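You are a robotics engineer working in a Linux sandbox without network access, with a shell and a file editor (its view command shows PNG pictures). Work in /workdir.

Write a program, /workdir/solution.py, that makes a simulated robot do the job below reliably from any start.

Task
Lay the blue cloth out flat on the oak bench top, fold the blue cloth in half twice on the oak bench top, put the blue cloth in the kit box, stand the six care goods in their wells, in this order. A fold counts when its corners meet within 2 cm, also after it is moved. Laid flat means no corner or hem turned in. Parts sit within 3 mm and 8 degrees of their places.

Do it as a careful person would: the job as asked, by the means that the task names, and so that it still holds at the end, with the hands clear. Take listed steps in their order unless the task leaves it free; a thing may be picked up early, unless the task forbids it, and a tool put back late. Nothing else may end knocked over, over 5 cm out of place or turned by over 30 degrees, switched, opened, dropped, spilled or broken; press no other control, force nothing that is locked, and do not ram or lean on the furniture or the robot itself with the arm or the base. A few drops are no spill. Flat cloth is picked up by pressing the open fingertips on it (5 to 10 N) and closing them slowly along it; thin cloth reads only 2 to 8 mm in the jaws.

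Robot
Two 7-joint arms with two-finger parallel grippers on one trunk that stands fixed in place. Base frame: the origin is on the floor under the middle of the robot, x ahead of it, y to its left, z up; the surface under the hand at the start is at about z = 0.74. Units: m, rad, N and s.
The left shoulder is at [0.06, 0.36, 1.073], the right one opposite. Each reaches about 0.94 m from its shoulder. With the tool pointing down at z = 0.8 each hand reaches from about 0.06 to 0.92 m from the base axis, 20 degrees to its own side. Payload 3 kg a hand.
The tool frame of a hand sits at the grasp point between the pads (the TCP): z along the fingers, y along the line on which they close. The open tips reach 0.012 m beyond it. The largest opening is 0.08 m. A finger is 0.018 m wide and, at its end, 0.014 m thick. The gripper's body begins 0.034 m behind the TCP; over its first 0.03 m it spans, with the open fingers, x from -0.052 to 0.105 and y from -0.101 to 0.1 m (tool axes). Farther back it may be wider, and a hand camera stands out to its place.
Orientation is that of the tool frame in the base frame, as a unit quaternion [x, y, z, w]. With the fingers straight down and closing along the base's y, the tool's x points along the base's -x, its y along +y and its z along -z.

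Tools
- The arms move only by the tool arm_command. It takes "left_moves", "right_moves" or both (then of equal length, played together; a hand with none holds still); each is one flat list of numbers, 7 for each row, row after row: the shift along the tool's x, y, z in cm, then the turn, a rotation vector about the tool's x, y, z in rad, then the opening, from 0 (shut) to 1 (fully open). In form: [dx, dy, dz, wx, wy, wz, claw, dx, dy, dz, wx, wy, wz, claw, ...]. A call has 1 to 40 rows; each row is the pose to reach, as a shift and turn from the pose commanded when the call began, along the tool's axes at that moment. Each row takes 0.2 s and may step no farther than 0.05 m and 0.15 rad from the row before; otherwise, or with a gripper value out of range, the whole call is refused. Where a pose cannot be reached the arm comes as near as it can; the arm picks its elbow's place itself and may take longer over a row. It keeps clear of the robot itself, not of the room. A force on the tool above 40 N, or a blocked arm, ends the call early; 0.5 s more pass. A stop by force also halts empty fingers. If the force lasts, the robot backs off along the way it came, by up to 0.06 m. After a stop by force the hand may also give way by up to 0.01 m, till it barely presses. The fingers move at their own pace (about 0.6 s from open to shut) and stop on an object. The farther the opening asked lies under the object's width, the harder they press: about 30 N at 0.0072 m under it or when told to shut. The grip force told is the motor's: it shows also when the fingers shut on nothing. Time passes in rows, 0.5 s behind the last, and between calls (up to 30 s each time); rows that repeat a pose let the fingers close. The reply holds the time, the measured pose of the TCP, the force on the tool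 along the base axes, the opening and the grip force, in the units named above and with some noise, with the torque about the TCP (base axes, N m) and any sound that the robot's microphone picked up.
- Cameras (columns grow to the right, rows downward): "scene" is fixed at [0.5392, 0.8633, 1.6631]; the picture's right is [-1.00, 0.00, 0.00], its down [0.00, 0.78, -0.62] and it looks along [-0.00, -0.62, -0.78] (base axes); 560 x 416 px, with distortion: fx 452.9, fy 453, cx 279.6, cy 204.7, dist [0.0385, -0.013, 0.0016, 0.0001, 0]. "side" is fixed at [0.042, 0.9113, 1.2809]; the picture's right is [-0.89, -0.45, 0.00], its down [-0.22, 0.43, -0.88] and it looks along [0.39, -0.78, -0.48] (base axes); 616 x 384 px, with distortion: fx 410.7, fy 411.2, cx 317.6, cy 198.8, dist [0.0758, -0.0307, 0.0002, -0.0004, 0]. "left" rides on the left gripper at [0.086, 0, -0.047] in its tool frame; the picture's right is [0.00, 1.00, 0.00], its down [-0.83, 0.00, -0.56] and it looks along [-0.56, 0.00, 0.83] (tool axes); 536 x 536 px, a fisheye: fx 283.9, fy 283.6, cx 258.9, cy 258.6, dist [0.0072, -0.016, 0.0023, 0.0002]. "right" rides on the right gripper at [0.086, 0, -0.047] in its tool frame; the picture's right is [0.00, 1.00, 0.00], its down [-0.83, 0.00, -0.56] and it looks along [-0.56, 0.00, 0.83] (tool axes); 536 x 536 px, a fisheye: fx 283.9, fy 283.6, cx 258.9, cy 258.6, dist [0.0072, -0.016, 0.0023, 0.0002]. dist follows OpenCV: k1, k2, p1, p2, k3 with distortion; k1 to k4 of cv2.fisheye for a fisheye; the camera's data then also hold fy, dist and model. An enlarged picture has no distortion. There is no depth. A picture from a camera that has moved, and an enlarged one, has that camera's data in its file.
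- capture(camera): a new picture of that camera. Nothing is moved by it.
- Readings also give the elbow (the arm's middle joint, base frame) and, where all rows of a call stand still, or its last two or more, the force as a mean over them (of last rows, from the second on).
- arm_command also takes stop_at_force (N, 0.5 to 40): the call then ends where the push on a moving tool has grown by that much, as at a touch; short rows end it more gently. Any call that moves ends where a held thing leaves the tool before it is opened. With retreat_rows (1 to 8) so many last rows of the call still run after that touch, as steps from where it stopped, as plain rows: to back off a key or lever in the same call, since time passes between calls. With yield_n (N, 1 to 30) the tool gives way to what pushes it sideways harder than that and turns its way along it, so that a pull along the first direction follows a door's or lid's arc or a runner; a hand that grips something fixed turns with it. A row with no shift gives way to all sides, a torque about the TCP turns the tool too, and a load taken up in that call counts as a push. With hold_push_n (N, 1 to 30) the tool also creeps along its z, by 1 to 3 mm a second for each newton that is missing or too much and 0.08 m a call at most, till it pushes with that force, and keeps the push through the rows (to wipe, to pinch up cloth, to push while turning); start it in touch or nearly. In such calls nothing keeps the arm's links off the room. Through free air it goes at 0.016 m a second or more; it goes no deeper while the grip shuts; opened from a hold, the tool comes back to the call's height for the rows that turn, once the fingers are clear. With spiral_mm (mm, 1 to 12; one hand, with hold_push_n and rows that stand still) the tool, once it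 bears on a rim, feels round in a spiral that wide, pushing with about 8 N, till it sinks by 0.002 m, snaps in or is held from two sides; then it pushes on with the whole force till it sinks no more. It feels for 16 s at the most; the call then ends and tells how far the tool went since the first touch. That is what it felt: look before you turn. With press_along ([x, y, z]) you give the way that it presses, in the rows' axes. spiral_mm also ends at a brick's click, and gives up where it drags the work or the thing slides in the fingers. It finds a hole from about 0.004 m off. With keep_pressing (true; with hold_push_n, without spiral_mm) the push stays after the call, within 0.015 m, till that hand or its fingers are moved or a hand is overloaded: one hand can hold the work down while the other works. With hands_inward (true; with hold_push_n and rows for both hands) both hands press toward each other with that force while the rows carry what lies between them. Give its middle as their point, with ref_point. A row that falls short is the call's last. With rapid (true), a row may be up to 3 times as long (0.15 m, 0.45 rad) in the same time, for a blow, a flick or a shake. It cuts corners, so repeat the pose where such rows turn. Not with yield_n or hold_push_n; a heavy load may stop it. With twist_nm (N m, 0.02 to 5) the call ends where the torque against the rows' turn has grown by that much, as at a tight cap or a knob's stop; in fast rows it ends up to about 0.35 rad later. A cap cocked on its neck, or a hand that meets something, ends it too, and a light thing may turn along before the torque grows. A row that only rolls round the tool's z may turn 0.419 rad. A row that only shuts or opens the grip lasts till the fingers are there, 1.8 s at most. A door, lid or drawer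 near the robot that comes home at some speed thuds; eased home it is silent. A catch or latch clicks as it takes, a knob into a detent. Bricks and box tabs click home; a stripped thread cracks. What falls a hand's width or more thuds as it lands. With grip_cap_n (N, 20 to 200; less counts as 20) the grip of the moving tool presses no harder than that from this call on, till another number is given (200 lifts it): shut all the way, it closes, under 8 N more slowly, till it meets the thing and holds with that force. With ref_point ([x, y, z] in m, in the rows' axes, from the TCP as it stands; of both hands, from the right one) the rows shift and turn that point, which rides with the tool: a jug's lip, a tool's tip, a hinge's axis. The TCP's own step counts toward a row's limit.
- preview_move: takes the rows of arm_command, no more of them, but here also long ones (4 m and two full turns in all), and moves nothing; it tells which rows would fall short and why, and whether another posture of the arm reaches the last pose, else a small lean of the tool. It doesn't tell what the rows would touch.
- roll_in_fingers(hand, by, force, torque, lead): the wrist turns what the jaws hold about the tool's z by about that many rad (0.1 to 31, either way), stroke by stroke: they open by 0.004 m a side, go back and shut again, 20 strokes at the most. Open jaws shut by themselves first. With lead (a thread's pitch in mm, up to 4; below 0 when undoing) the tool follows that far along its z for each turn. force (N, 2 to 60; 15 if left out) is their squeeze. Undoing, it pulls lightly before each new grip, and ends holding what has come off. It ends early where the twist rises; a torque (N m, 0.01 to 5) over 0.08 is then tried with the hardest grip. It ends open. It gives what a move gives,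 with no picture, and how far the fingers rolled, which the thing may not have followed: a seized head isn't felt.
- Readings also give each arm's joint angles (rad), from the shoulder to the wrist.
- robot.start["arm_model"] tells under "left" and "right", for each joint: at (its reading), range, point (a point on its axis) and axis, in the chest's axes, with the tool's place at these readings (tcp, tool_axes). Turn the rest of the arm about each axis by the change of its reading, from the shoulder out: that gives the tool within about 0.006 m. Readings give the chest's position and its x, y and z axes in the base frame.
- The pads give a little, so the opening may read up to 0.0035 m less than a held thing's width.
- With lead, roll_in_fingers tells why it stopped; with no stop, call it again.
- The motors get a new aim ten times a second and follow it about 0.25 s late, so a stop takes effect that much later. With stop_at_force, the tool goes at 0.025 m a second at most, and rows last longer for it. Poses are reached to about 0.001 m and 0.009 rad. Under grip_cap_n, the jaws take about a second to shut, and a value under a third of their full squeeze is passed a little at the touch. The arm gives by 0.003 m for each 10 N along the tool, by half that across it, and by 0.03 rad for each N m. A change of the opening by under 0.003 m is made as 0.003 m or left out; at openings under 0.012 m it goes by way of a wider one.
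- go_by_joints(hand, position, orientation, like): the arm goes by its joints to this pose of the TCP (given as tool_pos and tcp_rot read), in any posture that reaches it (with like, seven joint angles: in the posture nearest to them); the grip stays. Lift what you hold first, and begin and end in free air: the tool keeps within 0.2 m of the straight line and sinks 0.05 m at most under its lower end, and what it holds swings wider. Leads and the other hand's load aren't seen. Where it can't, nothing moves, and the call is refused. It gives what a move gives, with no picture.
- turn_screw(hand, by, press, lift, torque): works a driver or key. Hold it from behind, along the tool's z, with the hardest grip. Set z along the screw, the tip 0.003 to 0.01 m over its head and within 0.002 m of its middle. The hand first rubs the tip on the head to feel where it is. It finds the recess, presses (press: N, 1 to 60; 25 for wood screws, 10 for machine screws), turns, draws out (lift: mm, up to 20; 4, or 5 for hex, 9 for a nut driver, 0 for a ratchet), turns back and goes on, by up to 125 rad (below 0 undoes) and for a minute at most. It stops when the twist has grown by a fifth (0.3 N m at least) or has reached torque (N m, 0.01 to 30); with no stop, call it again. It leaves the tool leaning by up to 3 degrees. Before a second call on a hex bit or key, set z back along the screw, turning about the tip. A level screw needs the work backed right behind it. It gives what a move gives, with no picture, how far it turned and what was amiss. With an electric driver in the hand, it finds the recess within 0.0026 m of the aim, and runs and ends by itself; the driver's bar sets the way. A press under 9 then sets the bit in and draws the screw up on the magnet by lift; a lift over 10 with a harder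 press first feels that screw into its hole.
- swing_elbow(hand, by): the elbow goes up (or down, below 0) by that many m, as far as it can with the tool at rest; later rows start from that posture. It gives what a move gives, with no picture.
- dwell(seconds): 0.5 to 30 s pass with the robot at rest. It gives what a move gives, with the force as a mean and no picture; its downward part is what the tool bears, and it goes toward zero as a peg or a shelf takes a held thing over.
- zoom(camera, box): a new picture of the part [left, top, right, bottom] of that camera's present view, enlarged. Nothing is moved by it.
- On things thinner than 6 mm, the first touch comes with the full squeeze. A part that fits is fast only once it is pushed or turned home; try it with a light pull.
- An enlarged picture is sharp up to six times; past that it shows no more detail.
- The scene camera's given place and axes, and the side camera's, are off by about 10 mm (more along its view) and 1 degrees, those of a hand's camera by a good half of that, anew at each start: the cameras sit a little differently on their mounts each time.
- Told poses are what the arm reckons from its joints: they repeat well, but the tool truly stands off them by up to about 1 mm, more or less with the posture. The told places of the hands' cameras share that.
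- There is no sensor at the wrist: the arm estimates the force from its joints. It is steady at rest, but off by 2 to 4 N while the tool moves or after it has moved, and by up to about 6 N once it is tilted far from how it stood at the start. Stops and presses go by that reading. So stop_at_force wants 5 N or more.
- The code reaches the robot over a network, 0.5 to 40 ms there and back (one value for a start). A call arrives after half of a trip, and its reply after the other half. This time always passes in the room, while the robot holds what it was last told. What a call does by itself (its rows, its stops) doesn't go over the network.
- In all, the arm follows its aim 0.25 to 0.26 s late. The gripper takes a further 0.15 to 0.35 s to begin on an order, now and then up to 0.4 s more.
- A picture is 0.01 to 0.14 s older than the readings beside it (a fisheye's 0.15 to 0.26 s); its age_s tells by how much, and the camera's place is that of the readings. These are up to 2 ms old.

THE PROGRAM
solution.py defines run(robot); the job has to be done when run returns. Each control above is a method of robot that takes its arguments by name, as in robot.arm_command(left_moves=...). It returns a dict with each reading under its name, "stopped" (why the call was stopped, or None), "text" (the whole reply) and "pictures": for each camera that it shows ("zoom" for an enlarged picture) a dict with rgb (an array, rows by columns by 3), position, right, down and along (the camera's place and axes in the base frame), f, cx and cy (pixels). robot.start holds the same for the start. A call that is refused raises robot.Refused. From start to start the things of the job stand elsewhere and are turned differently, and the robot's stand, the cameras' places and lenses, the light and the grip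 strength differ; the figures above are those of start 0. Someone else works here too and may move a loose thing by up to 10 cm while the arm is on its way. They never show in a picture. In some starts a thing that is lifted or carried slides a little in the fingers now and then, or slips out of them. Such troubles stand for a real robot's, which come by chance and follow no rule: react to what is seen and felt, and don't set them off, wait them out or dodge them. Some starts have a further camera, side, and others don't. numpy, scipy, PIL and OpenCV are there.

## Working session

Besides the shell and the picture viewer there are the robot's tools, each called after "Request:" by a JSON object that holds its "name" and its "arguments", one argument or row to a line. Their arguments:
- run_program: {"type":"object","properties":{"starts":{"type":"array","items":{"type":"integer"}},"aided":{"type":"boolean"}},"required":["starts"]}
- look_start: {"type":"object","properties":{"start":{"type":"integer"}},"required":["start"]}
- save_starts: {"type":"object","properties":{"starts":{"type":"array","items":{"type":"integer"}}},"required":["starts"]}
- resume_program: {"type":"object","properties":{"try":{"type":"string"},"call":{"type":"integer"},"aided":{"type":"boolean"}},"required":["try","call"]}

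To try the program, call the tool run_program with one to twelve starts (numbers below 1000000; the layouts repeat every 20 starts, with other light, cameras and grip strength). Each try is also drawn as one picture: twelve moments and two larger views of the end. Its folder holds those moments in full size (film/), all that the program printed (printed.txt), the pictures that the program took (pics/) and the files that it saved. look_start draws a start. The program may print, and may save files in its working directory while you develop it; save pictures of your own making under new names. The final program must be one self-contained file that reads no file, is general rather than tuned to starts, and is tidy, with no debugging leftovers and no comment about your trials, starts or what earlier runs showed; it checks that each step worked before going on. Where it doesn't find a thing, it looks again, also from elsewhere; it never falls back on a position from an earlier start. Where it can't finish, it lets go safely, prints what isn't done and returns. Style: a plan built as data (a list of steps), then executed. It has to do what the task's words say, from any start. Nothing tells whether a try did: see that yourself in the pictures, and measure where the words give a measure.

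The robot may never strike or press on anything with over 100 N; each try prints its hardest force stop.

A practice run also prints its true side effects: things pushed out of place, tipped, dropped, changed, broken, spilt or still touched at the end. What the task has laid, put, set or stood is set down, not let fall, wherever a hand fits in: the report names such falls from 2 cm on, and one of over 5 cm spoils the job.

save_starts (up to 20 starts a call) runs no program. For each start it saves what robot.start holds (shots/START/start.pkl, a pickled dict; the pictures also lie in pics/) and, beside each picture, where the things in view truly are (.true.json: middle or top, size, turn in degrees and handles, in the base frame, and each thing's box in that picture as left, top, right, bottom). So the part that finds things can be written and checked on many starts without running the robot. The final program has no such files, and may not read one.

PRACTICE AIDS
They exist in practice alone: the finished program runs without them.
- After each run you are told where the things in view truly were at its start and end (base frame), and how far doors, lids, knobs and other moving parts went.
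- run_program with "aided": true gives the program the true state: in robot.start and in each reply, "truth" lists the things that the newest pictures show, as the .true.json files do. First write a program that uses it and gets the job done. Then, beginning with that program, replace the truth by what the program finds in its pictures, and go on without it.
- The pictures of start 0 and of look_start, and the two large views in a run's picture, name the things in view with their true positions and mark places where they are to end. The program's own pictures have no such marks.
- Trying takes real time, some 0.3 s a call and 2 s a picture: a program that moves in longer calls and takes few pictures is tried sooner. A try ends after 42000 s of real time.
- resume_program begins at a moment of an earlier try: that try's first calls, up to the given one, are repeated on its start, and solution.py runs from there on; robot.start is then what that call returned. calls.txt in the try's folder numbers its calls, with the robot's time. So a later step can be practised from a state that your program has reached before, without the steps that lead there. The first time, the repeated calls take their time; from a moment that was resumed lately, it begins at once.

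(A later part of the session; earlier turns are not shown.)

```bash
cd /workdir && cat src/f_goods.py
```

```text
# ---------------------------------------------------------------- handling the goods

HOVER_Z = 0.88
OVER_GOODS_Z = 0.822
GENTLY = 0.025                  # m a row, with a good in the fingers
PITCHES = (0, -0.1, -0.2, -0.32, -0.45, -0.56, 0.15, 0.3, 0.45, 0.56)
YAWS = np.arange(-2.5, 2.51, 0.2)       # from the middle of the wrist's range

# span: of the good between the fingers; height: of the TCP over the floor; across: from the yaw to a lying good's axis
Hold = namedtuple("Hold", "good span height pitch across", defaults=(None,))


def standing_holds(good):
    """On the body, yet high enough for the fingertips to clear the box."""
    return [Hold(good, good.width, max(0.035, good.height - 0.030) + 0.007 * abs(pitch), pitch) for pitch in PITCHES]


def lying_holds(good):
    """By the sides, or by the ends."""
    return [Hold(good, good.height if quarter % 2 else good.width, max(good.width / 2, 0.0145) + 0.004 * abs(pitch),
                 pitch, quarter * np.pi / 2)
            for quarter, pitch in product(range(4), (0, -0.2, 0.2, -0.4, 0.35, -0.55, 0.45, -0.7))]


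def raising_holds(good):
    """A slanting hold on a lying good, and the same hold once the good stands: the hand leans as far as it can."""
    height = min(good.width / 2 + 0.009, 0.025)
    lying = np.arctan2(0.034, 0.052) + np.arcsin((height - 0.0015) / np.hypot(0.034, 0.052))
    upright = np.pi / 2 - lying - 0.05
    from_foot = max(0.105 * np.sin(upright) - 0.034 * np.cos(upright) + 0.003, 0.035)
    return Hold(good, good.width, height, -lying, 0.0), Hold(good, good.width, from_foot, upright)


def pose_for(hold, xy, floor, yaw):
    yaw = wrap(yaw, middle_yaw("right", xy))
    return pitched(xy, floor + hold.height, yaw, hold.pitch, min(hold.span + 0.016, FULL_GAP))


def comes_down_to(pose):
    return in_reach("right", pose) and in_reach("right", pose._replace(z=CLEAR_Z))


class Goods:
    """Picks the care goods up with the right hand and sets them down again."""

    def __init__(self, arms, room):
        self.arms, self.room = arms, room
        self.hold = None            # how the last good was gripped
        self.missed = []            # the poses in which a grip has failed since then

    def misses_like(self, pose):
        return sum(norm(np.subtract(pose, other)[:6] * [12, 12, 0, 0.5, 1, 1]) < 0.17 for other in self.missed)

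    def best_pose(self, options, xy, floor, axis=UP):
        """Of these holds and yaws for a good at xy, the roomiest and plainest: its pose, the hold and the room."""
        middle, posts = middle_yaw("right", xy), self.room.posts(but=options[0][0].good)
        posts = posts[(norm(posts[:, :2] - xy) < 0.16) & (np.abs(posts[:, 3] - floor) > 0.001)]
        rated = []
        for hold, yaw in options:
            pose = pose_for(hold, xy, floor, yaw)
            if comes_down_to(pose):
                free = clearance(pose, posts, self.arms.walls)
                cost = (0.012 * abs(hold.pitch) + 0.001 * abs(pose.yaw - middle + 0.6) + 0.2 * hold.span
                        + 0.004 * self.misses_like(pose) + 0.015 * np.abs(turned(axis[:2], -yaw)).min())
                rated.append((min(free, 0.012) - cost - (free < 0.001), pose, hold, free))
        if not rated:
            raise Trouble(f"no pose reaches the {options[0][0].good.name}")
        return max(rated, key=lambda option: option[0])[1:]

    def any_yaw(self, holds, xy, floor):
        return self.best_pose(list(product(holds, middle_yaw("right", xy) + YAWS)), xy, floor)

    def sight_pose(self, pose):
        """A hovering pose, as the given one is turned, with the camera as nearly over it as can be."""
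        hover = pose._replace(z=HOVER_Z)
        ahead = 0.13 * np.tan(max(pitch_of(pose) - 0.1, 0.0))
        offset = rotation_of(hover).apply(CAMERA_ON_TOOL)[:2] + ahead * unit(pose.yaw)
        for share in (1.0, 0.7, 0.4):
            moved = shifted(hover, -share * offset)
            if in_reach("right", moved) and clearance(moved, self.room.bystanders, self.arms.walls) > 0.015:
                return moved
        return hover

    def find(self, good):
        """Looks at the good from close by, aslant and from above, and tells how it stands or lies."""
        arms, room = self.arms, self.room
        for _ in range(3):
            room.overview(good)
            pose, *_ = self.any_yaw(standing_holds(good), room.goods[good], max(room.floors_at(room.goods[good])))
            arms.reach(pose._replace(z=CLEAR_Z), rest=1)
            aslant = arms.look("right")
            unseen = room.look_for_goods([aslant], [good])
            xy = room.goods[good]
            if not unseen and norm(xy - xy_of(pose)) < 0.03:
                arms.go({"right": [self.sight_pose(shifted(pose, xy - xy_of(pose)))]}, rest=1)
                placement = locate([aslant, arms.look("right")], good, xy, room.floors_at(xy), room.by_box(xy))
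                if placement.fit > 0.3:
                    room.goods[good] = middle_of_good(good, placement)[:2]
                    return placement
            self.missed.append(pose)
        raise Trouble(f"the {good.name} was not where it had been seen")

    def hover_over(self, good, placement, pose):
        """Brings the open fingers just over the good; returns the pose, moved to where the good is seen from there."""
        arms = self.arms
        ends = placement.foot[2] + np.array([0, good.height]) * placement.axis[2]
        over = pose._replace(z=ends.max() + good.width / 2 * norm(placement.axis[:2]) + TIP + 0.014)
        if abs(pose.yaw - arms.pose("right").yaw) > 0.6:
            arms.reach(over, rest=1)
        else:
            arms.go({"right": arms.route("right", over)[1:]}, rest=1)
        seen = fit_level([Silhouette(arms.look("right"), good, middle_of_good(good, placement))], placement)
        along, across = turned((seen.foot - placement.foot)[:2], -pose.yaw)
        sure = 1.0 if stands(placement) else 0.5
        if seen.fit < 0.6 * sure * placement.fit or np.hypot(along * sure, across) > 0.01:
            raise Trouble(f"the {good.name} was not where it had been seen")
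        return shifted(pose, turned((0.7 * along * sure ** 2, 0.7 * across), pose.yaw))

    def grip(self, placement, pose, hold):
        arms = self.arms
        self.missed.append(pose)
        pose = self.hover_over(hold.good, placement, pose)
        if stands(placement):
            arms.go({"right": [pose]}, step=0.012, rest=1)
        elif self.lower(pose, arms.pose("right").z) > max(0.006, 0.4 * hold.good.width):
            raise Trouble(f"the fingers do not fit round the {hold.good.name}")
        else:
            arms.move({"right": [pose._replace(z=max(pose.z, arms.pose("right").z + 0.002))]})
        arms.set_gap(["right"], 0.0)
        self.hold = hold
        self.check_hold()
        self.missed = []
        self.lift_away()

    def lift_away(self):
        """Lifts the held good over the others and takes it in from the bench's edge."""
        over = self.arms.pose("right")._replace(z=OVER_GOODS_Z + max(self.hold.height, 0.035))
        inside = over._replace(x=max(over.x, self.room.edges[0] + 0.13), z=CLEAR_Z)
        self.arms.go({"right": [over, inside if in_reach("right", inside) else over._replace(z=CLEAR_Z)]}, step=GENTLY)
        self.check_hold()

    def pick(self, good, placement):
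        """Picks the good up as it stands or lies; one that leans, by its sides and nearer its upper end."""
        middle, slope = middle_of_good(good, placement), placement.axis[2]
        if stands(placement):
            pose, hold, free = self.any_yaw(standing_holds(good), middle[:2], placement.foot[2])
        else:
            point = middle + 0.3 * good.height * slope * placement.axis
            holds = [hold for hold in lying_holds(good) if abs(slope) < 0.2 or hold.span == good.width]
            options = [(hold, heading(placement.axis) - hold.across + askew) for hold in holds
                       for askew in ((0, -0.2, 0.2, -0.4, 0.4) if hold.span == good.width else (0,))]
            pose, hold, free = self.best_pose(options, point[:2], self.room.floor_under(good, point), placement.axis)
        if free < (0.001 if stands(placement) else -0.004):
            raise Trouble(f"there is no room round the {good.name}")
        self.grip(placement, pose, hold)

    def is_holding(self):
        arms = self.arms
        return self.hold and arms.asked_gap["right"] == 0 and -0.007 < arms.gap("right") - self.hold.span < 0.004

    def check_hold(self):
        if not self.is_holding():
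            raise Trouble(f"the {self.hold.good.name} is not in the fingers")

    def lower(self, pose, from_z):
        """Lowers the hand towards the pose until something touches; returns how high above the pose that was."""
        arms = self.arms
        arms.go({"right": [pose._replace(z=from_z)]}, step=GENTLY, rest=1)
        arms.go({"right": [pose._replace(z=from_z)]})
        arms.move({"right": [pose._replace(z=pose.z - 0.001)]}, step=0.0025, rest=1, stop_at_force=6)
        return arms.pose("right").z - pose.z

    def release(self):
        arms, hold = self.arms, self.hold
        pose = arms.pose("right")._replace(gap=min(hold.span + 0.016, FULL_GAP))
        if self.room.clearance(pose, but=hold.good) < 0.003:
            pose = pose._replace(gap=hold.span + 0.009)
        arms.set_gap(["right"], pose.gap)
        arms.go({"right": [pose._replace(z=pose.z + 0.04)]}, step=0.015)
        arms.go({"right": [pose._replace(z=CLEAR_Z)]})
        self.room.goods[hold.good] = xy_of(pose)

    def set_down(self, pose):
        """Carries the held good there, lowers it onto the bench and lets go."""
        pose = pose._replace(z=pose.z - 0.002, gap=0.0)
        self.arms.reach(pose._replace(z=CLEAR_Z), step=GENTLY)
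        self.check_hold()
        if self.lower(pose, pose.z + 0.04) > 0.008:
            self.lower(pose, self.arms.pose("right").z + 0.002)
        self.check_hold()
        self.release()

    def set_aside(self):
        """Sets the held good down beside the box, out of the cloth's way."""
        room = self.room
        spots = np.array(list(product(np.arange(room.edges[0] + 0.05, room.edges[1] - 0.12, 0.01),
                                      np.arange(room.edges[2] + 0.13, room.bay[1] + 0.02, 0.01))))
        xy = self.freest(spots[(norm(spots - room.bay) > 0.15) & (np.abs(norm(spots - SHOULDER["right"][:2]) - 0.55) < 0.19)])
        self.set_down(self.any_yaw([self.hold], xy, BENCH_Z)[0])

    def freest(self, spots):
        """Of these spots, one with room round it."""
        room = self.room
        if not len(spots):
            raise Trouble("there is no free spot in reach")
        posts = room.posts(but=self.hold.good)
        free = (norm(spots[:, None] - posts[:, :2]) - posts[:, 2] + 0.04 * (posts[:, 3] <= BOX_TOP_Z)).min(1)
        return spots[np.argmax(np.minimum(free, 0.10) + 0.3 * np.minimum(spots[:, 0] - room.edges[0], 0.10)
                               + 0.1 * np.minimum(norm(spots - room.bay), 0.22)
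                               - 0.02 * norm(spots - room.wells[self.hold.good]))]

    def set_in_the_open(self, yaws):
        """Sets the held good down left of the box, far out, where the hand can lean most; yaws are from the way out."""
        room, shoulder = self.room, SHOULDER["right"][:2]
        for radius in (0.76, 0.72, 0.68, 0.62, 0.55):
            spots = [xy for xy in shoulder + radius * unit(np.arange(0.3, 0.95, 0.05)).T
                     if room.edges[0] + 0.1 < xy[0] < room.edges[1] - 0.15 and xy[1] > room.bay[1]
                     and room.beyond_box(xy) > 0.12]
            if spots:
                xy = self.freest(np.array(spots))
                options = [(self.hold, yaw) for yaw in heading(xy - shoulder) + np.array(yaws)
                           if comes_down_to(pose_for(self.hold, xy, BENCH_Z, yaw))]
                if options:
                    return self.set_down(self.best_pose(options[:2], xy, BENCH_Z)[0])
        raise Trouble("there is no free spot in reach")

    def raise_up(self, good, placement):
        """Stands a fallen good up; if it does not lie right for that, only lays it down so that it does."""
        lying, upright = raising_holds(good)
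        xy = (placement.foot + upright.height * placement.axis)[:2]
        pose = pose_for(lying, xy, BENCH_Z, heading(placement.axis))
        outward = unit(heading(xy - SHOULDER["right"][:2]))
        if (not self.room.by_box(xy) and placement.axis[:2] @ outward < -0.5 and comes_down_to(pose)
                and self.room.clearance(pose, but=good) > 0.001 and self.misses_like(pose) < 2):
            self.grip(placement, pose, lying)
            self.hold = upright
            self.set_in_the_open((0, -0.4, 0.4))
        else:
            self.pick(good, placement)
            self.set_in_the_open([np.pi + turn - self.hold.across for turn in (-0.5, -0.65, -0.15)])

    def aim_at_well(self, good):
        """Looks at the well and at the good in the fingers; returns the pose that seats the good."""
        arms, room = self.arms, self.room
        for attempt in range(4):
            pose = self.any_yaw([self.hold], room.wells[good], WELL_FLOOR_Z)[0]._replace(gap=0.0)
            arms.reach(self.sight_pose(pose)._replace(z=CLEAR_Z + 0.08 * (attempt % 2)), step=GENTLY, rest=1)
            self.check_hold()
            view, foot = arms.look("right"), arms.pose("right")[:3] - self.hold.height * UP
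            moved, held = room.follow_box(view), fit_slide(view, good, foot)
            if held.fit < 0.55:
                raise Trouble(f"the {good.name} has shifted in the fingers")
            if moved is not None and moved < 0.01 and attempt % 2 == 0:
                return shifted(pose, room.wells[good] - xy_of(pose), max(foot[2] - held.foot[2] - 0.003, 0.0))
        raise Trouble(f"the well of the {good.name} is not to be seen")

    def seat(self, good):
        """Stands the held good in its well, feeling for it if the foot meets the rim."""
        arms = self.arms
        pose = self.aim_at_well(good)
        if self.room.clearance(pose._replace(gap=good.width + 0.009), but=good) < 0.0005:
            raise Trouble(f"there is no room round the well of the {good.name}")
        arms.go({"right": [pose._replace(z=CLEAR_Z)]}, step=GENTLY)
        bottom = pose.z - 0.001
        self.lower(pose._replace(z=bottom), bottom + INSERT_Z - WELL_FLOOR_Z + 0.026)
        for attempt in range(5):
            self.check_hold()
            here = arms.pose("right")
            if here.z - bottom < 0.009:
                self.release()
                self.room.seated.add(good)
                return
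            if here.z - bottom < 0.024 and attempt % 2 == 0:
                down = rotation_of(here).inv().apply(-UP)
                arms.move({"right": [here]}, rest=1, hold_push_n=10, spiral_mm=4, press_along=[float(v) for v in down])
            else:
                self.lower(here._replace(z=bottom), here.z + 0.002)
        raise Trouble(f"the {good.name} did not go into its well")

    def clear_away(self, good):
        """Sets the good aside if it is in the cloth's way."""
        room = self.room
        if good not in room.goods or self.hold and self.hold.good == good:
            room.overview(good)
        if room.in_cloths_way(room.goods[good]):
            self.pick(good, self.find(good))
            self.set_aside()

    def stand_in_well(self, good):
        room = self.room
        for _ in range(5):
            if good in room.seated:
                return
            placement = self.find(good)
            if not stands(placement):
                self.raise_up(good, placement)
            elif norm(room.goods[good] - room.wells[good]) < 0.007 and placement.foot[2] < INSERT_Z - 0.008:
                room.seated.add(good)
            else:
                self.pick(good, placement)
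                return self.seat(good)
        raise Trouble(f"the {good.name} does not stay upright")

    def check_all(self):
        """Looks into the box once more, from two sides: no well may be empty and no good elsewhere."""
        room = self.room
        middle = room.wells_middle()
        views = [room.look_down(middle + [shift, 0], 0.0, 0.28) for shift in (0.03, -0.11)]
        empty = [find_wells(view, middle - 0.12, middle + 0.12)[:, :2] for view in views]
        for good, well in room.wells.items():
            xy = find_good(views, good, room.edges)
            if all((norm(wells - well) < 0.006).any() for wells in empty) or xy is not None and norm(xy - well) > 0.04:
                room.seated.discard(good)
        if len(room.seated) < len(GOODS):
            raise Trouble("not every good stands in its well")

    def let_go(self):
        """Rises, and sets what the fingers hold down on the bench: beside the box, else wherever the hand is."""
        arms = self.arms
        if arms.asked_gap["right"] == 0 and arms.pose("right").z < 0.81 and self.missed:
            arms.set_gap(["right"], self.missed[-1].gap)
        arms.move({"right": [arms.pose("right")._replace(z=max(arms.pose("right").z, CLEAR_Z))]}, step=GENTLY)
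        for put_down in (self.set_aside, self.set_down_here):
            if self.hold and arms.asked_gap["right"] == 0 and arms.gap("right") > 0.005:
                with suppress(Trouble):
                    put_down()

    def set_down_here(self):
        self.lower(self.arms.pose("right")._replace(z=BENCH_Z + self.hold.height), CLEAR_Z)
        self.release()
```

```bash
cd /workdir && cat src/a_core.py
```

```text
"""Spread a cloth, fold it twice, put it in the kit box and stand six care goods in their wells."""
from collections import Counter, namedtuple
from contextlib import suppress
from functools import partial
from itertools import chain, permutations, product

import cv2
import numpy as np
from scipy.optimize import least_squares, minimize
from scipy.spatial.transform import Rotation

HANDS = ("left", "right")
SHOULDER = {"left": np.array([0.06, 0.36, 1.073]), "right": np.array([0.06, -0.36, 1.073])}
SIDE = {"left": 1, "right": -1}
UPPER_ARM, FOREARM = 0.3266, 0.3928
ELBOW_KINKS = (0.2554, 0.2116)  # how far these two stand off the arm's line when the joints read 0
BENCH_Z = 0.74
TIP = 0.012                     # the fingertips reach this far beyond the TCP
FULL_GAP = 0.08
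CLEAR_Z = 0.90                  # a TCP this high passes over everything on the bench
CAMERA_ON_TOOL = np.array([0.086, 0.0, -0.047])

# yaw: the way the hand's camera faces; lean: the way the fingers point (rad); gap: jaw opening
Pose = namedtuple("Pose", "x y z yaw lean_x lean_y gap", defaults=(0.0, 0.0, 0.0, FULL_GAP))


class Trouble(Exception):
    """A motion or a step did not come out as planned."""


MISHAPS = (Trouble, ValueError, LookupError, ArithmeticError, np.linalg.LinAlgError, cv2.error)    # or a picture made no sense


# ---------------------------------------------------------------- geometry

def unit(angle):
    return np.array([np.cos(angle), np.sin(angle)])


def heading(v):
    return float(np.arctan2(v[1], v[0]))


def norm(v):
    return np.linalg.norm(v, axis=-1)


def cross(a, b):
    return a[..., 0] * b[..., 1] - a[..., 1] * b[..., 0]


def wrap(angle, centre=0.0, period=2 * np.pi):
    return (angle - centre + period / 2) % period - period / 2 + centre


def turned(v, angle):
    return np.asarray(v) @ np.array([unit(angle), unit(angle + np.pi / 2)])


def at_height(xy, z):
    xy = np.asarray(xy, float)
    return np.concatenate([xy, np.broadcast_to(z, xy.shape[:-1])[..., None]], -1)


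def xy_of(pose):
    return np.array(pose[:2])


def shifted(pose, by, dz=0.0):
    return pose._replace(x=pose.x + by[0], y=pose.y + by[1], z=pose.z + dz)


def leant(pose, by):
    return pose._replace(lean_x=pose.lean_x + by[0], lean_y=pose.lean_y + by[1])


def rotation_of(pose):
    return (Rotation.from_rotvec([pose.lean_y, -pose.lean_x, 0])
            * Rotation.from_euler("z", pose.yaw) * Rotation.from_quat([0, 1, 0, 0]))


def middle_yaw(hand, xy):
    """The yaw at which the last joint is in the middle of its range."""
    return heading(np.asarray(xy) - SHOULDER[hand][:2]) - SIDE[hand] * np.pi / 4


def wrist_of(hand, pose):
    """From the shoulder to the wrist, with the elbow up."""
    along = rotation_of(pose).apply([0, 0, 1])
    flange = np.array(pose[:3]) - 0.21 * along - SHOULDER[hand]
    outward = at_height(unit(heading(flange)), 0.0)
    outward -= along * (outward @ along)
    return flange - 0.088 * outward / norm(outward)


def posture(hand, pose):
    """The joint angles for a pose, with the elbow over the line from the shoulder to the hand; rough if it leans aside."""
    def angle(a, b, opposite):
        return np.arccos(np.clip((a * a + b * b - opposite ** 2) / (2 * a * b), -1, 1))

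    wrist, outward = wrist_of(hand, pose), heading(xy_of(pose) - SHOULDER[hand][:2])
    shoulder = np.arctan2(wrist[:2] @ unit(outward), wrist[2]) - angle(UPPER_ARM, norm(wrist), FOREARM) - ELBOW_KINKS[0]
    elbow = np.pi - angle(UPPER_ARM, FOREARM, norm(wrist)) + sum(ELBOW_KINKS)
    return [-SIDE[hand] * outward, shoulder, 0, elbow, 0, np.pi - shoulder - elbow - unit(outward) @ pose[4:6],
            SIDE[hand] * (pose.yaw - outward)]


def in_reach(hand, pose):
    return (0.222 < norm(wrist_of(hand, pose)) < 0.70 and abs(pose.yaw - middle_yaw(hand, pose[:2])) < 2.65
            and posture(hand, pose)[5] > -0.55)


def within_reach(hand, pose):
    """The pose, leant towards or away from the shoulder as little as it takes to reach it without a flip of the wrist."""
    outward = unit(heading(xy_of(pose) - SHOULDER[hand][:2]))
    options = (leant(pose, lean * outward) for lean in sorted(np.arange(-0.7, 0.9, 0.05), key=abs))
    return next((option for option in options
                 if 0.235 < norm(wrist_of(hand, option)) < 0.69 and posture(hand, option)[5] > -0.05), pose)


def wrist_strain(hand, pose):
    """How nearly the hand is in line with the forearm, where the arm moves jerkily."""
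    return max(0.25 - posture(hand, pose)[5], 0.0)


def eased(hand, pose):
    """The pose, leant a little about the line on which the fingers close if that relieves the wrist."""
    outward = unit(heading(xy_of(pose) - SHOULDER[hand][:2]))
    return leant(pose, -min(wrist_strain(hand, pose), 0.2) * (outward @ unit(pose.yaw)) * unit(pose.yaw))


def arm_balls(hand, pose):
    """Balls that cover a hand and its forearm, as rows of x, y, z and radius."""
    on_tool = np.array([(0, y, -0.065, 0.04) for y in np.linspace(-0.07, 0.07, 5)]
                       + [(x, 0, -0.055, 0.027) for x in (-0.028, 0.05, 0.085)]
                       + [(0, 0, z, 0.055) for z in (-0.13, -0.17, -0.21, -0.25)])
    wrist = wrist_of(hand, pose)
    sag = np.sqrt(max(0.365 ** 2 - norm(wrist / 2) ** 2, 0.0))
    forearm = SHOULDER[hand] + np.linspace(wrist, 0.45 * wrist + [0, 0, sag], 8)
    return np.vstack([np.c_[rotation_of(pose).apply(on_tool[:, :3]) + pose[:3], on_tool[:, 3]],
                      at_height(forearm, 0.098)])


def room_between(a, b):
    """The least room between two sets of balls."""
    return (norm(a[:, None, :3] - b[:, :3]) - a[:, 3:] - b[:, 3]).min()


def pitched(xy, z, yaw, pitch, gap=FULL_GAP):
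    """A pose whose fingers lean about the line on which they close; above 0 away from the camera."""
    return Pose(*xy, z, yaw, *(pitch * unit(yaw)), gap)


def pitch_of(pose):
    return float(unit(pose.yaw) @ pose[4:6])


def hand_points(pose):
    """Points over the underside of a hand: fingers, body and camera."""
    fingers = [(x, side * (pose.gap / 2 + t * thick), z) for x in (-0.009, 0.009) for side in (-1, 1)
               for t in (0, 0.5, 1) for z, thick in ((TIP, 0.014), (-0.008, 0.014), (-0.022, 0.026))]
    body = list(product(np.linspace(-0.033, 0.033, 5), np.linspace(-0.103, 0.103, 14), [-0.034]))
    stalks = list(product([-0.052, 0.066, 0.085, 0.105], [-0.025, 0, 0.025], [-0.034]))
    wrist = [(*(0.06 * unit(a)), -0.12) for a in np.arange(8) * np.pi / 4]
    return rotation_of(pose).apply(fingers + body + stalks + wrist) + pose[:3]


def clearance(pose, posts, walls):
    """The least room between a hand and the walls or upright posts (rows of x, y, radius, top)."""
    points = hand_points(pose)
    room = np.maximum(norm(points[:, None, :2] - posts[:, :2]) - posts[:, 2], points[:, 2:] - posts[:, 3])
    return min(room.min(initial=1.0), walls[0] - points[:, 0].max(), points[:, 1].min() - walls[1],
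               points[:, 2].min(where=np.arange(len(points)) >= 36, initial=1.0) - BENCH_Z)


def camera_place(pose):
    return rotation_of(pose).apply(CAMERA_ON_TOOL) + pose[:3]


def camera_at(xy, yaw, height, pitch):
    """The pose that puts the hand's camera at this height over xy."""
    x, y, z = at_height(xy, BENCH_Z + height) - camera_place(pitched((0, 0), 0, yaw, pitch))
    return pitched((x, y), z, yaw, pitch)


def view_pose(hand, xy, yaw, height, lean=0.3):
    """The pose that puts the hand's camera at this height as nearly over xy as it gets, looking nearly straight down."""
    pose = camera_at(xy, yaw, height, -lean)
    outward = unit(heading(xy_of(pose) - SHOULDER[hand][:2]))
    nearby = (shifted(pose, by * outward) for by in sorted(np.arange(-0.7, 0.3, 0.01), key=abs))
    return next((near for near in nearby if 0.25 < norm(wrist_of(hand, near)) < 0.67), pose)


# ---------------------------------------------------------------- cameras

OAK = np.array([190.0, 155.0, 110.0])


def balanced(rgb):
    """The picture, smoothed a little and scaled so that the bench top has its usual colour."""
    image = cv2.GaussianBlur(np.asarray(rgb, np.float32), (0, 0), 0.7)
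    r, g, b = np.moveaxis(image, -1, 0)
    oak = (r > 50) & (r > g) & (g > 1.08 * b) & (r > 1.25 * b)
    gain = OAK / np.median(image[oak], axis=0) if oak.sum() > 500 else 1.0
    return (image * gain).astype(np.float32)


def warmth(colour):
    """About 0.26 on oak, near 0 on grey things, below 0 on blue ones."""
    return (colour[..., 0] - colour[..., 2]) / (colour[..., 0] + colour[..., 2] + 10)


def largest_blob(mask):
    _, labels, stats, _ = cv2.connectedComponentsWithStats(mask.astype(np.uint8))
    return labels == 1 + np.argmax(stats[1:, cv2.CC_STAT_AREA]) if len(stats) > 1 else labels > 0


def outlines(mask, low, grain):
    """The outer outlines of a plan's mask, as places, with their areas."""
    found = cv2.findContours(mask.astype(np.uint8), cv2.RETR_EXTERNAL, cv2.CHAIN_APPROX_NONE)[0]
    return [(c[:, 0, ::-1] * grain + low, cv2.contourArea(c) * grain ** 2) for c in found]


class View:
    """A picture of a hand's fisheye camera, with the means to go between pixels and places."""

    def __init__(self, picture, mount=np.zeros(6)):
        self.picture = picture
        self.colour = balanced(picture["rgb"])
        self.hsv = cv2.cvtColor(self.colour, cv2.COLOR_RGB2HSV)
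        self.focal = np.array([picture["f"], picture.get("fy", picture["f"])])
        self.centre = np.array([picture["cx"], picture["cy"]])
        self.lens = np.r_[picture["dist"][::-1], 1.0]
        self.remount(mount)

    def remount(self, mount):
        """Corrects the told camera place by a shift and a turn, both in the camera's axes."""
        told = np.array([self.picture[k] for k in ("right", "down", "along")], float).T
        self.origin = np.array(self.picture["position"], float) + told @ mount[:3]
        self.axes = told @ Rotation.from_rotvec(mount[3:]).as_matrix()

    def pixels(self, points):
        d = (np.asarray(points, float) - self.origin) @ self.axes
        r = np.maximum(norm(d[..., :2]), 1e-9)
        angle = np.minimum(np.arctan2(r, d[..., 2]), 1.5)
        bent = angle * np.polyval(self.lens, angle ** 2)
        return self.centre + self.focal * d[..., :2] * (bent / r)[..., None]

    def rays(self, pixels):
        d = (np.asarray(pixels, float) - self.centre) / self.focal
        bent = np.maximum(norm(d), 1e-9)
        angle = bent
        for _ in range(5):
            angle = bent / np.polyval(self.lens, angle ** 2)
        return at_height(d * (np.sin(angle) / bent)[..., None], np.cos(angle)) @ self.axes.T

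    def places(self, pixels, z):
        """Where the rays of these pixels meet the level plane at height z."""
        rays = self.rays(pixels)
        return self.origin[:2] + rays[..., :2] * (z - self.origin[2]) / np.minimum(rays[..., 2:], -1e-3)

    def sample(self, image, points):
        """The values of an image-sized array at a two-dimensional array of points."""
        uv = self.pixels(points).astype(np.float32)
        return cv2.remap(image, uv[..., 0], uv[..., 1], cv2.INTER_LINEAR)

    def plan(self, low, high, z, grain):
        """The level plane at height z seen from above: cell [i, j] lies at low + grain * (i, j)."""
        grid = np.meshgrid(*(np.arange(a, b, grain) for a, b in zip(low, high)), indexing="ij")
        return self.sample(self.colour, at_height(np.stack(grid, -1), z))


# ---------------------------------------------------------------- arms

class Arms:
    """Moves the hands through poses given in the base frame and keeps the latest readings."""

    def __init__(self, robot):
        self.robot = robot
        self.readings = dict(robot.start)
        self.asked_gap = {h: FULL_GAP if self.gap(h) > FULL_GAP / 2 else 0.0 for h in HANDS}
        self.mount = {h: np.zeros(6) for h in HANDS}
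        self.walls = (np.inf, -np.inf)          # x of the wall ahead, y of the wall on the right

    def call(self, control, **arguments):
        try:
            reply = getattr(self.robot, control)(**arguments)
        except self.robot.Refused as refusal:
            raise Trouble(f"{control} was refused: {refusal}")
        self.readings.update(reply)
        return reply

    def clock(self):
        return float(self.readings["clock"])

    def gap(self, hand):
        return float(self.readings[hand + "_opening"])

    def force(self, hand):
        return np.array(self.readings[hand + "_force"], float)

    def pose(self, hand):
        position = self.readings[hand + "_tool_pos"]
        rotation = Rotation.from_quat(self.readings[hand + "_tcp_rot"])
        along = rotation.apply([0, 0, 1])
        lean = unit(heading(along)) * np.arctan2(norm(along[:2]), -along[2])
        upright = Rotation.from_rotvec([-lean[1], lean[0], 0]) * rotation
        yaw = wrap(heading(upright.apply([-1, 0, 0])), middle_yaw(hand, position[:2]))
        return Pose(*position, yaw, *lean, self.asked_gap[hand])

    def span(self):
        return norm(xy_of(self.pose("left")) - xy_of(self.pose("right")))

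    def look(self, hand):
        return View(self.call("capture", camera=hand)["pictures"][hand], self.mount[hand])

    def rows(self, hand, poses):
        now = self.pose(hand)
        back = rotation_of(now).inv()
        return [round(float(v), 5) for p in poses
                for v in (*back.apply(np.subtract(p[:3], now[:3])) * 100,
                          *(back * rotation_of(p)).as_rotvec(), np.clip(p.gap / FULL_GAP, 0, 1))]

    def move(self, ways, step=0.045, lead=0, rest=0, **options):
        """Takes each hand through its list of poses, together. Returns why it stopped, or None."""
        last = {h: self.pose(h) for h in ways}
        paths = {h: [last[h]] * lead for h in ways}
        for i in range(max(map(len, ways.values()))):
            goal = {h: way[min(i, len(way) - 1)] for h, way in ways.items()}
            change = {h: np.subtract(goal[h], last[h]) for h in ways}
            count = int(np.ceil(max(max(norm(c[:3]) / step, norm(c[3:6]) / 0.13) for c in change.values())))
            if count == 0 and (i == 0 or any(c[6] for c in change.values())):
                count = 1
            for h in ways:
                paths[h] += [Pose(*(last[h] + change[h] * (k + 1) / count))._replace(gap=goal[h].gap)
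                             for k in range(count)]
            last = goal
        paths = {h: path + path[-1:] * rest for h, path in paths.items()}
        rows = 40 if all(np.ptp([p.yaw for p in path]) < 2.6 for path in paths.values()) else 20
        for i in range(0, max(map(len, paths.values())), rows):
            part = {h: path[i:i + rows] for h, path in paths.items()}
            reply = self.call("arm_command", **{h + "_moves": self.rows(h, part[h]) for h in ways}, **options)
            self.asked_gap.update({h: part[h][-1].gap for h in ways})
            if reply["stopped"]:
                return reply["stopped"]
        return None

    def go(self, ways, within=0.015, **options):
        """Like move, but the hands have to arrive."""
        stopped = self.move(ways, **options)
        if stopped:
            raise Trouble(f"stopped on the way: {stopped}")
        for hand, way in ways.items():
            miss = np.subtract(self.pose(hand), way[-1])
            if norm(miss[:3]) > within or norm(miss[3:6]) > 10 * within:
                raise Trouble(f"the {hand} hand fell short")
            self.tuck_elbow(hand)

    def tuck_elbow(self, hand):
        """Swings the elbow back up if it has sunk to one side, where it could meet a wall."""
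        elbow = np.subtract(self.readings[hand + "_elbow"], SHOULDER[hand])
        if abs(cross(unit(heading(wrist_of(hand, self.pose(hand)))), elbow)) > 0.12:
            self.call("swing_elbow", hand=hand, by=0.3)

    def route(self, hand, goal):
        """Up, off the walls, round the shoulder rather than past it, and down to the goal."""
        def inside(pose):
            return pose._replace(x=min(pose.x, self.walls[0] - 0.14), y=max(pose.y, self.walls[1] + 0.14))

        start, end = (p._replace(z=max(p.z, CLEAR_Z)) for p in (self.pose(hand), goal))
        half = Pose(*np.add(inside(start), inside(end)) / 2)._replace(gap=goal.gap)
        out = [xy_of(p) - SHOULDER[hand][:2] for p in (half, start, end)]
        detour = max(0.0, min(0.36, (norm(out[1]) + norm(out[2])) / 2) - norm(out[0]))
        return [start, inside(start), shifted(half, unit(heading(out[0])) * detour), inside(end), end, goal]

    def travel(self, goals, **options):
        self.go({h: self.route(h, goal) for h, goal in goals.items()}, **options)

    def reach(self, goal, **options):
        """Takes the right hand there. Beside the wall it turns first, by its joints: turning on the way swings the elbow out."""
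        start, inside = self.route("right", goal)[:2]
        turn = goal.yaw - middle_yaw("right", goal[:2]) - inside.yaw + middle_yaw("right", inside[:2])
        if self.has_strayed("right") or abs(turn) > 0.6 and self.walls[1] > SHOULDER["right"][1] - 0.3:
            inside = inside._replace(z=max(inside.z, CLEAR_Z + 0.04))
            self.go({"right": [start, inside]}, **options)
            self.by_joints("right", inside._replace(yaw=inside.yaw + turn))
        self.travel({"right": goal}, **options)

    def has_strayed(self, hand):
        """Whether the upper arm is wound round."""
        return abs(self.readings[hand + "_joint angles"][2]) > 0.45

    def by_joints(self, hand, pose):
        with suppress(Trouble):
            self.call("go_by_joints", hand=hand, position=[float(v) for v in pose[:3]],
                      orientation=rotation_of(pose).as_quat().tolist(), like=[float(v) for v in posture(hand, pose)])

    def look_from(self, hand, poses):
        """A picture of this hand's camera, once the hands are at about these poses, high over the bench."""
        self.travel(poses, within=0.06, rest=1)
        view = self.look(hand)
        for moved in filter(self.has_strayed, poses):
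            self.by_joints(moved, self.pose(moved))
        return view

    def park_left(self):
        if norm(np.subtract(self.pose("left"), parked("left"))[:4]) > 0.05:
            self.travel({"left": parked("left")}, within=0.06)

    def part_hands(self):
        """Moves the hands up, away from each other and away from their shoulders, as far as they will go."""
        across = unit(heading(xy_of(self.pose("left")) - xy_of(self.pose("right")))) + [0, 1]
        for hand in HANDS * 2:
            self.tuck_elbow(hand)
            pose = self.pose(hand)
            out = xy_of(pose) - SHOULDER[hand][:2]
            away = 0.02 * SIDE[hand] * across * (self.span() < 0.5) + np.clip(0.4 - norm(out), 0, 0.06) * unit(heading(out))
            self.move({hand: [within_reach(hand, shifted(pose, away, 0.03 * (pose.z < 1.0)))]})

    def set_gap(self, hands, gap, **options):
        self.move({h: [self.pose(h)._replace(gap=gap)] for h in hands}, **options)


def parked(hand):
    return Pose(0.56, 0.56 if hand == "left" else -0.38, 1.02)
```

```bash
cd /workdir && cat src/e_room.py src/h_plan.py; cat build.sh; cat runs/134_start208/printed.txt | tail -40; cat runs/134_start211/printed.txt | tail -40
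```

```text
# ---------------------------------------------------------------- what is where

BAY_FROM_WELLS = 0.145          # from the middle of the wells to the middle of the cloth's compartment
BAY_SIDE = 0.182
BOX_TOP_Z = 0.766


class Room:
    """The bench, the box, the goods and the bystanders, as last seen."""

    def __init__(self, arms):
        self.arms = arms
        self.edges = None           # near x, far x, right y, left y
        self.wells = {}             # good -> place of its well
        self.bay = None             # middle of the cloth's compartment
        self.goods = {}             # good -> place
        self.seated = set()
        self.bystanders = np.zeros((0, 4))
        self.work = None            # middle of the square on which the cloth is worked

    def survey(self):
        """Looks over the bench with both hands, and calibrates their cameras on its edges."""
        arms = self.arms
        views = {h: [arms.look(h)] for h in HANDS}
        for x, y, yaw, height in ((0.54, 0.30, 0.0, 0.42), (0.62, 0.24, np.pi / 2, 0.29), (0.53, 0.26, np.pi, 0.39)):
            arms.travel({h: view_pose(h, (x, y * SIDE[h]), -SIDE[h] * yaw, height) for h in HANDS}, rest=1)
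            for h in HANDS:
                views[h].append(arms.look(h))
        arms.mount, self.edges = calibrate(views)
        arms.walls = (self.edges[1] + 0.005, self.edges[2] - 0.005)
        views = views["left"] + views["right"]
        self.measure_box(self.find_box(views[4:]))
        self.look_for_goods(views)
        self.bystanders = self.find_bystanders(views)
        left_of_box = self.bay[1] + BAY_SIDE / 2 + 0.055 + CLOTH_SIDE / 2
        well_out = np.clip(self.bystanders[:, 0].min(initial=1.0) - 0.25, 0.55, 0.58)
        self.work = np.array([max(self.edges[0] + 0.04 + CLOTH_SIDE / 2, well_out), max(left_of_box, 0.08)])

    def measure_left_edge(self, view):
        """Measures the bench's left edge anew, close to the camera that took this picture."""
        places = view.places(edge_pixels(view, self.edges * [-1, 1, -1, 1], 3), BENCH_Z)
        near = places[np.abs(places[:, 0] - view.origin[0]) < 0.2]
        if len(near) < 10:
            raise Trouble("the bench's left edge is not in view")
        self.edges[3] = np.median(near[:, 1])

    def look_down(self, xy, yaw, height, lean=0.3):
        """A picture of the right hand's camera from over this place."""
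        self.arms.reach(view_pose("right", xy, yaw, height, lean), within=0.06, rest=1)
        return self.arms.look("right")

    def find_box(self, views):
        """Roughly where the wells are, in these views or else in closer ones."""
        closer = (self.look_down((self.edges[0] + x, y), 0.0, 0.27) for y in (-0.4, -0.2, 0.0) for x in (0.2, 0.35))
        for view in chain(views, closer):
            wells = find_wells(view, self.edges[[0, 2]], self.edges[[1, 3]], 0.001)
            if len(wells) >= 4:
                return np.median(wells[:, :2], axis=0)
        raise Trouble("the wells are not in view")

    def measure_box(self, around):
        """Looks at the wells from several sides, which also refines the right camera's mount."""
        arms, views, sightings = self.arms, [], []
        arms.park_left()
        for yaw, back in ((np.pi, 0.0), (np.pi / 2, 0.0), (0.0, 0.0), (0.0, 0.07), (np.pi / 4, 0.02), (2.3, 0.04)):
            arms.reach(pitched(around - back * unit(yaw), 0.91, yaw, 0), within=0.06, rest=1)
            view = arms.look("right")
            wells = find_wells(view, around - 0.22, around + 0.22)
            if len(wells) == len(GOODS):
                around = wells[:, :2].mean(0)
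                views.append(view)
                sightings.append(wells)
            if len(views) == 4:
                break
        if len(views) < 3:
            raise Trouble("the six wells were not seen from several sides")
        arms.mount["right"], places = refine_mount(views, sightings, arms.mount["right"])
        self.wells = dict(zip(sorted(GOODS, key=lambda good: good.width), places))
        across = np.linalg.svd(places - places.mean(0))[2][1]
        bays = places.mean(0) + BAY_FROM_WELLS * np.array([across, -across])
        colours = sum(warmth(view.sample(view.colour, at_height(bays[None], BENCH_Z))[0]) for view in views)
        self.bay = bays[np.argmin(colours)]

    def find_bystanders(self, views, grain=0.005):
        """Posts round whatever hides the oak from every view, besides the cloth, the box and the goods."""
        low, high = self.edges[[0, 2]] + 0.02, self.edges[[1, 3]] - 0.02
        plans = np.array([view.plan(low, high, BENCH_Z, grain) for view in views])
        oak = (warmth(plans) > 0.12) & (warmth(plans) < 0.42)
        blue = (warmth(plans) < -0.12) & (plans[..., 1] > plans[..., 0])
        disc = cv2.getStructuringElement(cv2.MORPH_ELLIPSE, (9, 9))
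        cloth = cv2.dilate((~oak.any(0) & (blue.sum(0) > 1)).astype(np.uint8), disc)
        hidden = cv2.morphologyEx((~oak.any(0) & (cloth == 0)).astype(np.uint8), cv2.MORPH_OPEN, disc)
        known = np.array([self.bay, self.wells_middle(), *self.goods.values()])
        rims = [rim[::2] for rim, _ in outlines(hidden, low, grain) if norm(rim.mean(0) - known).min() > 0.08]
        return np.array([[*xy, 0.006, BENCH_Z + 0.10] for rim in rims for xy in rim]).reshape(-1, 4)

    def wells_middle(self):
        return np.mean(list(self.wells.values()), axis=0)

    def box_heading(self):
        return heading(self.wells_middle() - self.bay)

    def follow_box(self, view, least=1):
        """Moves the box, as remembered, onto the empty wells in this view. Returns how far, or None if too few show."""
        seen = find_wells(view, self.wells_middle() - 0.2, self.wells_middle() + 0.2)
        empty = [good for good in GOODS if good not in self.seated]
        known = np.array([self.wells[good] for good in empty]).reshape(-1, 2)
        alike = np.abs(seen[:, 2:] - [good.width + WELL_PLAY for good in empty]) < 0.003
        options = []
        for (i, k), turn in product(np.argwhere(alike), np.arange(-0.6, 0.61, 0.02)):
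            moved = turned(known - known[k], turn) + seen[i, :2]
            near = alike * np.maximum(0.005 - norm(seen[:, None, :2] - moved), 0)
            change = 0.01 * norm(moved - known).mean() + 0.005 * abs(turn)
            options.append((near.sum() - change, turn, np.argwhere(near > 0).tolist()))
        _, turn, pairs = max(options, default=(0, 0, []))
        if len(pairs) < least:
            return None
        now, before = (places[index, :2] for places, index in zip((seen, known), np.transpose(pairs)))

        def follow(xy):
            return turned(xy - before.mean(0), turn) + now.mean(0)

        self.bay = follow(self.bay)
        self.wells = {good: follow(xy) for good, xy in self.wells.items()}
        self.wells.update({empty[k]: seen[i, :2] for i, k in pairs})
        self.goods.update({good: self.wells[good] for good in self.seated})
        return norm(now - before).max()

    def look_at_box(self):
        """Finds the box again while its wells are empty."""
        for yaw, height in ((np.pi / 2, 0.26), (0.0, 0.36), (np.pi, 0.36)):
            if self.follow_box(self.look_down(self.wells_middle(), yaw, height), least=4) is not None:
                return
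        raise Trouble("the box is not to be seen")

    def look_for_goods(self, views, goods=GOODS):
        """Updates the places of the goods that these views show; returns those that they don't."""
        found = {good: find_good(views, good, self.edges) for good in goods}
        self.goods.update({good: xy for good, xy in found.items() if xy is not None})
        return [good for good, xy in found.items() if xy is None]

    def overview(self, good):
        """Looks for the loose goods from high up, and from elsewhere too, until this one has been seen."""
        near, (_, y) = self.edges[0], self.wells_middle()
        last = self.goods.get(good, self.bay)
        self.arms.park_left()
        for xy, yaw, height in (((max(near + 0.22, 0.5), y + 0.05), 0.0, 0.37), ((near + 0.25, y + 0.3), 0.0, 0.37),
                                (last - [0.08, 0], 0.0, 0.26), ((near + 0.15, y + 0.1), np.pi / 2, 0.37),
                                (last + [0, 0.08], np.pi / 2, 0.26), ((near + 0.3, y - 0.05), np.pi, 0.37)):
            view = self.look_down(xy, yaw, height, 0.4)
            if good not in self.look_for_goods([view], [g for g in GOODS if g not in self.seated]):
                return
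        raise Trouble(f"the {good.name} is not to be seen")

    def beyond_box(self, xy):
        """How far outside the box's rim that is; below 0 inside."""
        along, across = turned(xy - self.bay, -self.box_heading())
        return max(abs(across), -along, along - 0.11) - 0.097

    def by_box(self, xy):
        """Whether a fallen good there may rest on the box, or lean on it."""
        return self.beyond_box(xy) < 0.03

    def floors_at(self, xy):
        """The heights on which a good may stand about there."""
        in_bay = (xy - self.bay) @ unit(self.box_heading()) < BAY_SIDE / 2
        inside = [BENCH_Z + 0.005, BENCH_Z + 0.012] if in_bay else [WELL_FLOOR_Z, INSERT_Z]
        return [BENCH_Z] * int(self.beyond_box(xy) > -0.008) + inside * int(self.beyond_box(xy) < 0.003)

    def floor_under(self, good, point):
        """The height down to which the fingers may go at this point on the axis of a fallen good."""
        posts = self.posts(but=good)
        tops = posts[(norm(posts[:, :2] - point[:2]) < 0.015) & (posts[:, 3] < point[2] + 0.004), 3]
        seen = point[2] - good.width / 2 + 0.002
        raised = self.by_box(point[:2]) and seen > tops.max(initial=BENCH_Z) + 0.005
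        return seen if raised else tops.max(initial=BENCH_Z)

    def posts(self, but=None):
        """Everything that stands on the bench, as upright posts."""
        rows = [[*xy, good.width / 2, BENCH_Z + good.height + 0.004 * (good in self.seated)]
                for good, xy in self.goods.items() if good != but]
        for u, v in product(np.arange(-0.09, 0.201, 0.01), np.arange(-0.09, 0.091, 0.01)):
            rim = max(-u, abs(v), u - 0.11) > 0.085
            if rim or u > 0.085:
                rows.append([*(self.bay + turned((u, v), self.box_heading())), 0.006, BOX_TOP_Z if rim else INSERT_Z])
        return np.concatenate([rows, self.bystanders])

    def clearance(self, pose, but=None):
        posts = self.posts(but)
        return clearance(pose, posts[norm(posts[:, :2] - xy_of(pose)) < 0.16], self.arms.walls)

    def goods_clearance(self, pose):
        posts = self.posts()
        return clearance(pose, posts[posts[:, 3] > BOX_TOP_Z], self.arms.walls)

    def in_cloths_way(self, xy):
        """Whether a good there would stand on the work square, or between it and the box."""
        return xy[1] > self.work[1] - 0.26 or (abs(xy[0] - self.bay[0]) < 0.12 and xy[1] > self.bay[1] - 0.09)



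# ---------------------------------------------------------------- the plan

# undo: how to let go after a failure; back: how many steps earlier to begin again; vital: later steps depend on it
Step = namedtuple("Step", "name action undo tries back vital", defaults=(3, 0, True))


def make_plan(arms):
    room = Room(arms)
    goods, cloth = Goods(arms, room), Cloth(arms, room)
    spreader, folder = Spreader(cloth), Folder(cloth)
    return [
        Step("look over the bench", room.survey, arms.part_hands),
        *[Step(f"get the {good.name} out of the cloth's way", partial(goods.clear_away, good), goods.let_go,
               tries=5, vital=False) for good in GOODS],
        Step("lay the cloth out flat", spreader.spread, cloth.let_go, tries=1),
        Step("fold the cloth in half", folder.fold_first, cloth.let_go, tries=20, back=1),
        Step("slide the cloth's end over the bench's edge", folder.slide_over_edge, cloth.let_go, tries=20, back=2),
        Step("fold the cloth in half again", folder.fold_second, cloth.let_go, tries=20, back=3),
        Step("smooth the folded cloth", folder.smooth_pack, cloth.let_go, tries=20, back=4),
        Step("slide the folded cloth to the kit box", folder.bring_to_box, cloth.let_go, tries=20, back=5),
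        Step("put the cloth in the kit box", folder.stow, cloth.let_go, tries=20, back=6),
        *[Step(f"stand the {good.name} in its well", partial(goods.stand_in_well, good), goods.let_go,
               tries=5, vital=False) for good in GOODS],
        Step("have every good in its well", goods.check_all, goods.let_go, tries=4, back=len(GOODS), vital=False),
        Step("have the cloth still folded in the box", partial(folder.check_stowed, 0.016), arms.part_hands,
             tries=2, vital=False),
    ]


def execute(plan):
    """Takes the steps in their order, repeating those that fail. Returns the names of those not done."""
    failures, done, index = Counter(), set(), 0
    while index < len(plan):
        step = plan[index]
        try:
            step.action()
            done.add(index)
            index += 1
        except MISHAPS as trouble:
            print(f"could not {step.name}: {trouble}")
            with suppress(*MISHAPS):
                step.undo()
            failures[index] += 1
            done -= set(range(index - step.back, index + 1)) if step.vital else {index}
            if failures[index] < step.tries:
                index -= step.back
            elif step.vital:
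                break
            else:
                failures[index] = 0
                index += 1
    return [step.name for index, step in enumerate(plan) if index not in done]


def run(robot):
    arms = Arms(robot)
    left_undone = execute(make_plan(arms))
    with suppress(Trouble):
        arms.travel({hand: parked(hand) for hand in HANDS})
    print("not done: " + "; ".join(left_undone) if left_undone else "the job is done")
#!/bin/sh
cd /workdir; F=""; for n in "$@"; do F="$F dev/$n.py"; done; cat src/[a-y]*.py dev/hooks.py $F > solution.py; python3 lint.py
could not stand the green silk reel in its well: the green silk reel was not where it had been seen
could not stand the green silk reel in its well: no pose reaches the green silk reel
could not stand the green silk reel in its well: no pose reaches the green silk reel
could not stand the green silk reel in its well: no pose reaches the green silk reel
could not stand the green silk reel in its well: no pose reaches the green silk reel
could not have every good in its well: not every good stands in its well
could not stand the green silk reel in its well: no pose reaches the green silk reel
could not stand the green silk reel in its well: no pose reaches the green silk reel
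could not stand the green silk reel in its well: no pose reaches the green silk reel
could not stand the green silk reel in its well: no pose reaches the green silk reel
could not stand the green silk reel in its well: no pose reaches the green silk reel
could not have every good in its well: not every good stands in its well
could not stand the green silk reel in its well: no pose reaches the green silk reel
could not stand the green silk reel in its well: no pose reaches the green silk reel
could not stand the green silk reel in its well: no pose reaches the green silk reel
could not stand the green silk reel in its well: no pose reaches the green silk reel
could not stand the green silk reel in its well: no pose reaches the green silk reel
could not have every good in its well: not every good stands in its well
could not stand the green silk reel in its well: no pose reaches the green silk reel
could not stand the green silk reel in its well: no pose reaches the green silk reel
could not stand the green silk reel in its well: no pose reaches the green silk reel
could not stand the green silk reel in its well: no pose reaches the green silk reel
could not stand the green silk reel in its well: no pose reaches the green silk reel
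could not have every good in its well: not every good stands in its well
not done: stand the green silk reel in its well; have every good in its well
could not get the purple pearl vial out of the cloth's way: stopped on the way: stopped in row 5 (right hand): the held thing left the tool; the commanded pose is now the measured one
could not stand the purple pearl vial in its well: stopped on the way: stopped in row 19 (right hand): the held thing left the tool; the commanded pose is now the measured one
could not stand the purple pearl vial in its well: the purple pearl vial is not in the fingers
could not stand the purple pearl vial in its well: the purple pearl vial was not where it had been seen
could not stand the purple pearl vial in its well: the purple pearl vial was not where it had been seen
could not stand the purple pearl vial in its well: the purple pearl vial is not in the fingers
could not have every good in its well: not every good stands in its well
could not stand the purple pearl vial in its well: the purple pearl vial is not in the fingers
could not stand the purple pearl vial in its well: stopped on the way: stopped in row 8 (right hand): the force on the tool passed its limit at 40 N (the readings are from after the stop); the commanded pose is now the measured one
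could not stand the purple pearl vial in its well: the purple pearl vial was not where it had been seen
could not stand the purple pearl vial in its well: the purple pearl vial is not in the fingers
could not stand the purple pearl vial in its well: the purple pearl vial is not in the fingers
could not have every good in its well: not every good stands in its well
could not stand the purple pearl vial in its well: the purple pearl vial was not where it had been seen
could not stand the purple pearl vial in its well: the purple pearl vial was not where it had been seen
could not stand the purple pearl vial in its well: the purple pearl vial is not in the fingers
could not stand the purple pearl vial in its well: the purple pearl vial was not where it had been seen
could not stand the purple pearl vial in its well: the purple pearl vial was not where it had been seen
could not have every good in its well: not every good stands in its well
could not stand the purple pearl vial in its well: the purple pearl vial was not where it had been seen
could not stand the purple pearl vial in its well: the purple pearl vial was not where it had been seen
could not stand the purple pearl vial in its well: stopped on the way: stopped in row 10 (right hand): the force on the tool passed its limit at 40 N (the readings are from after the stop); the commanded pose is now the measured one
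could not stand the purple pearl vial in its well: the purple pearl vial was not where it had been seen
could not stand the purple pearl vial in its well: the purple pearl vial was not where it had been seen
could not have every good in its well: not every good stands in its well
not done: stand the purple pearl vial in its well; have every good in its well
```

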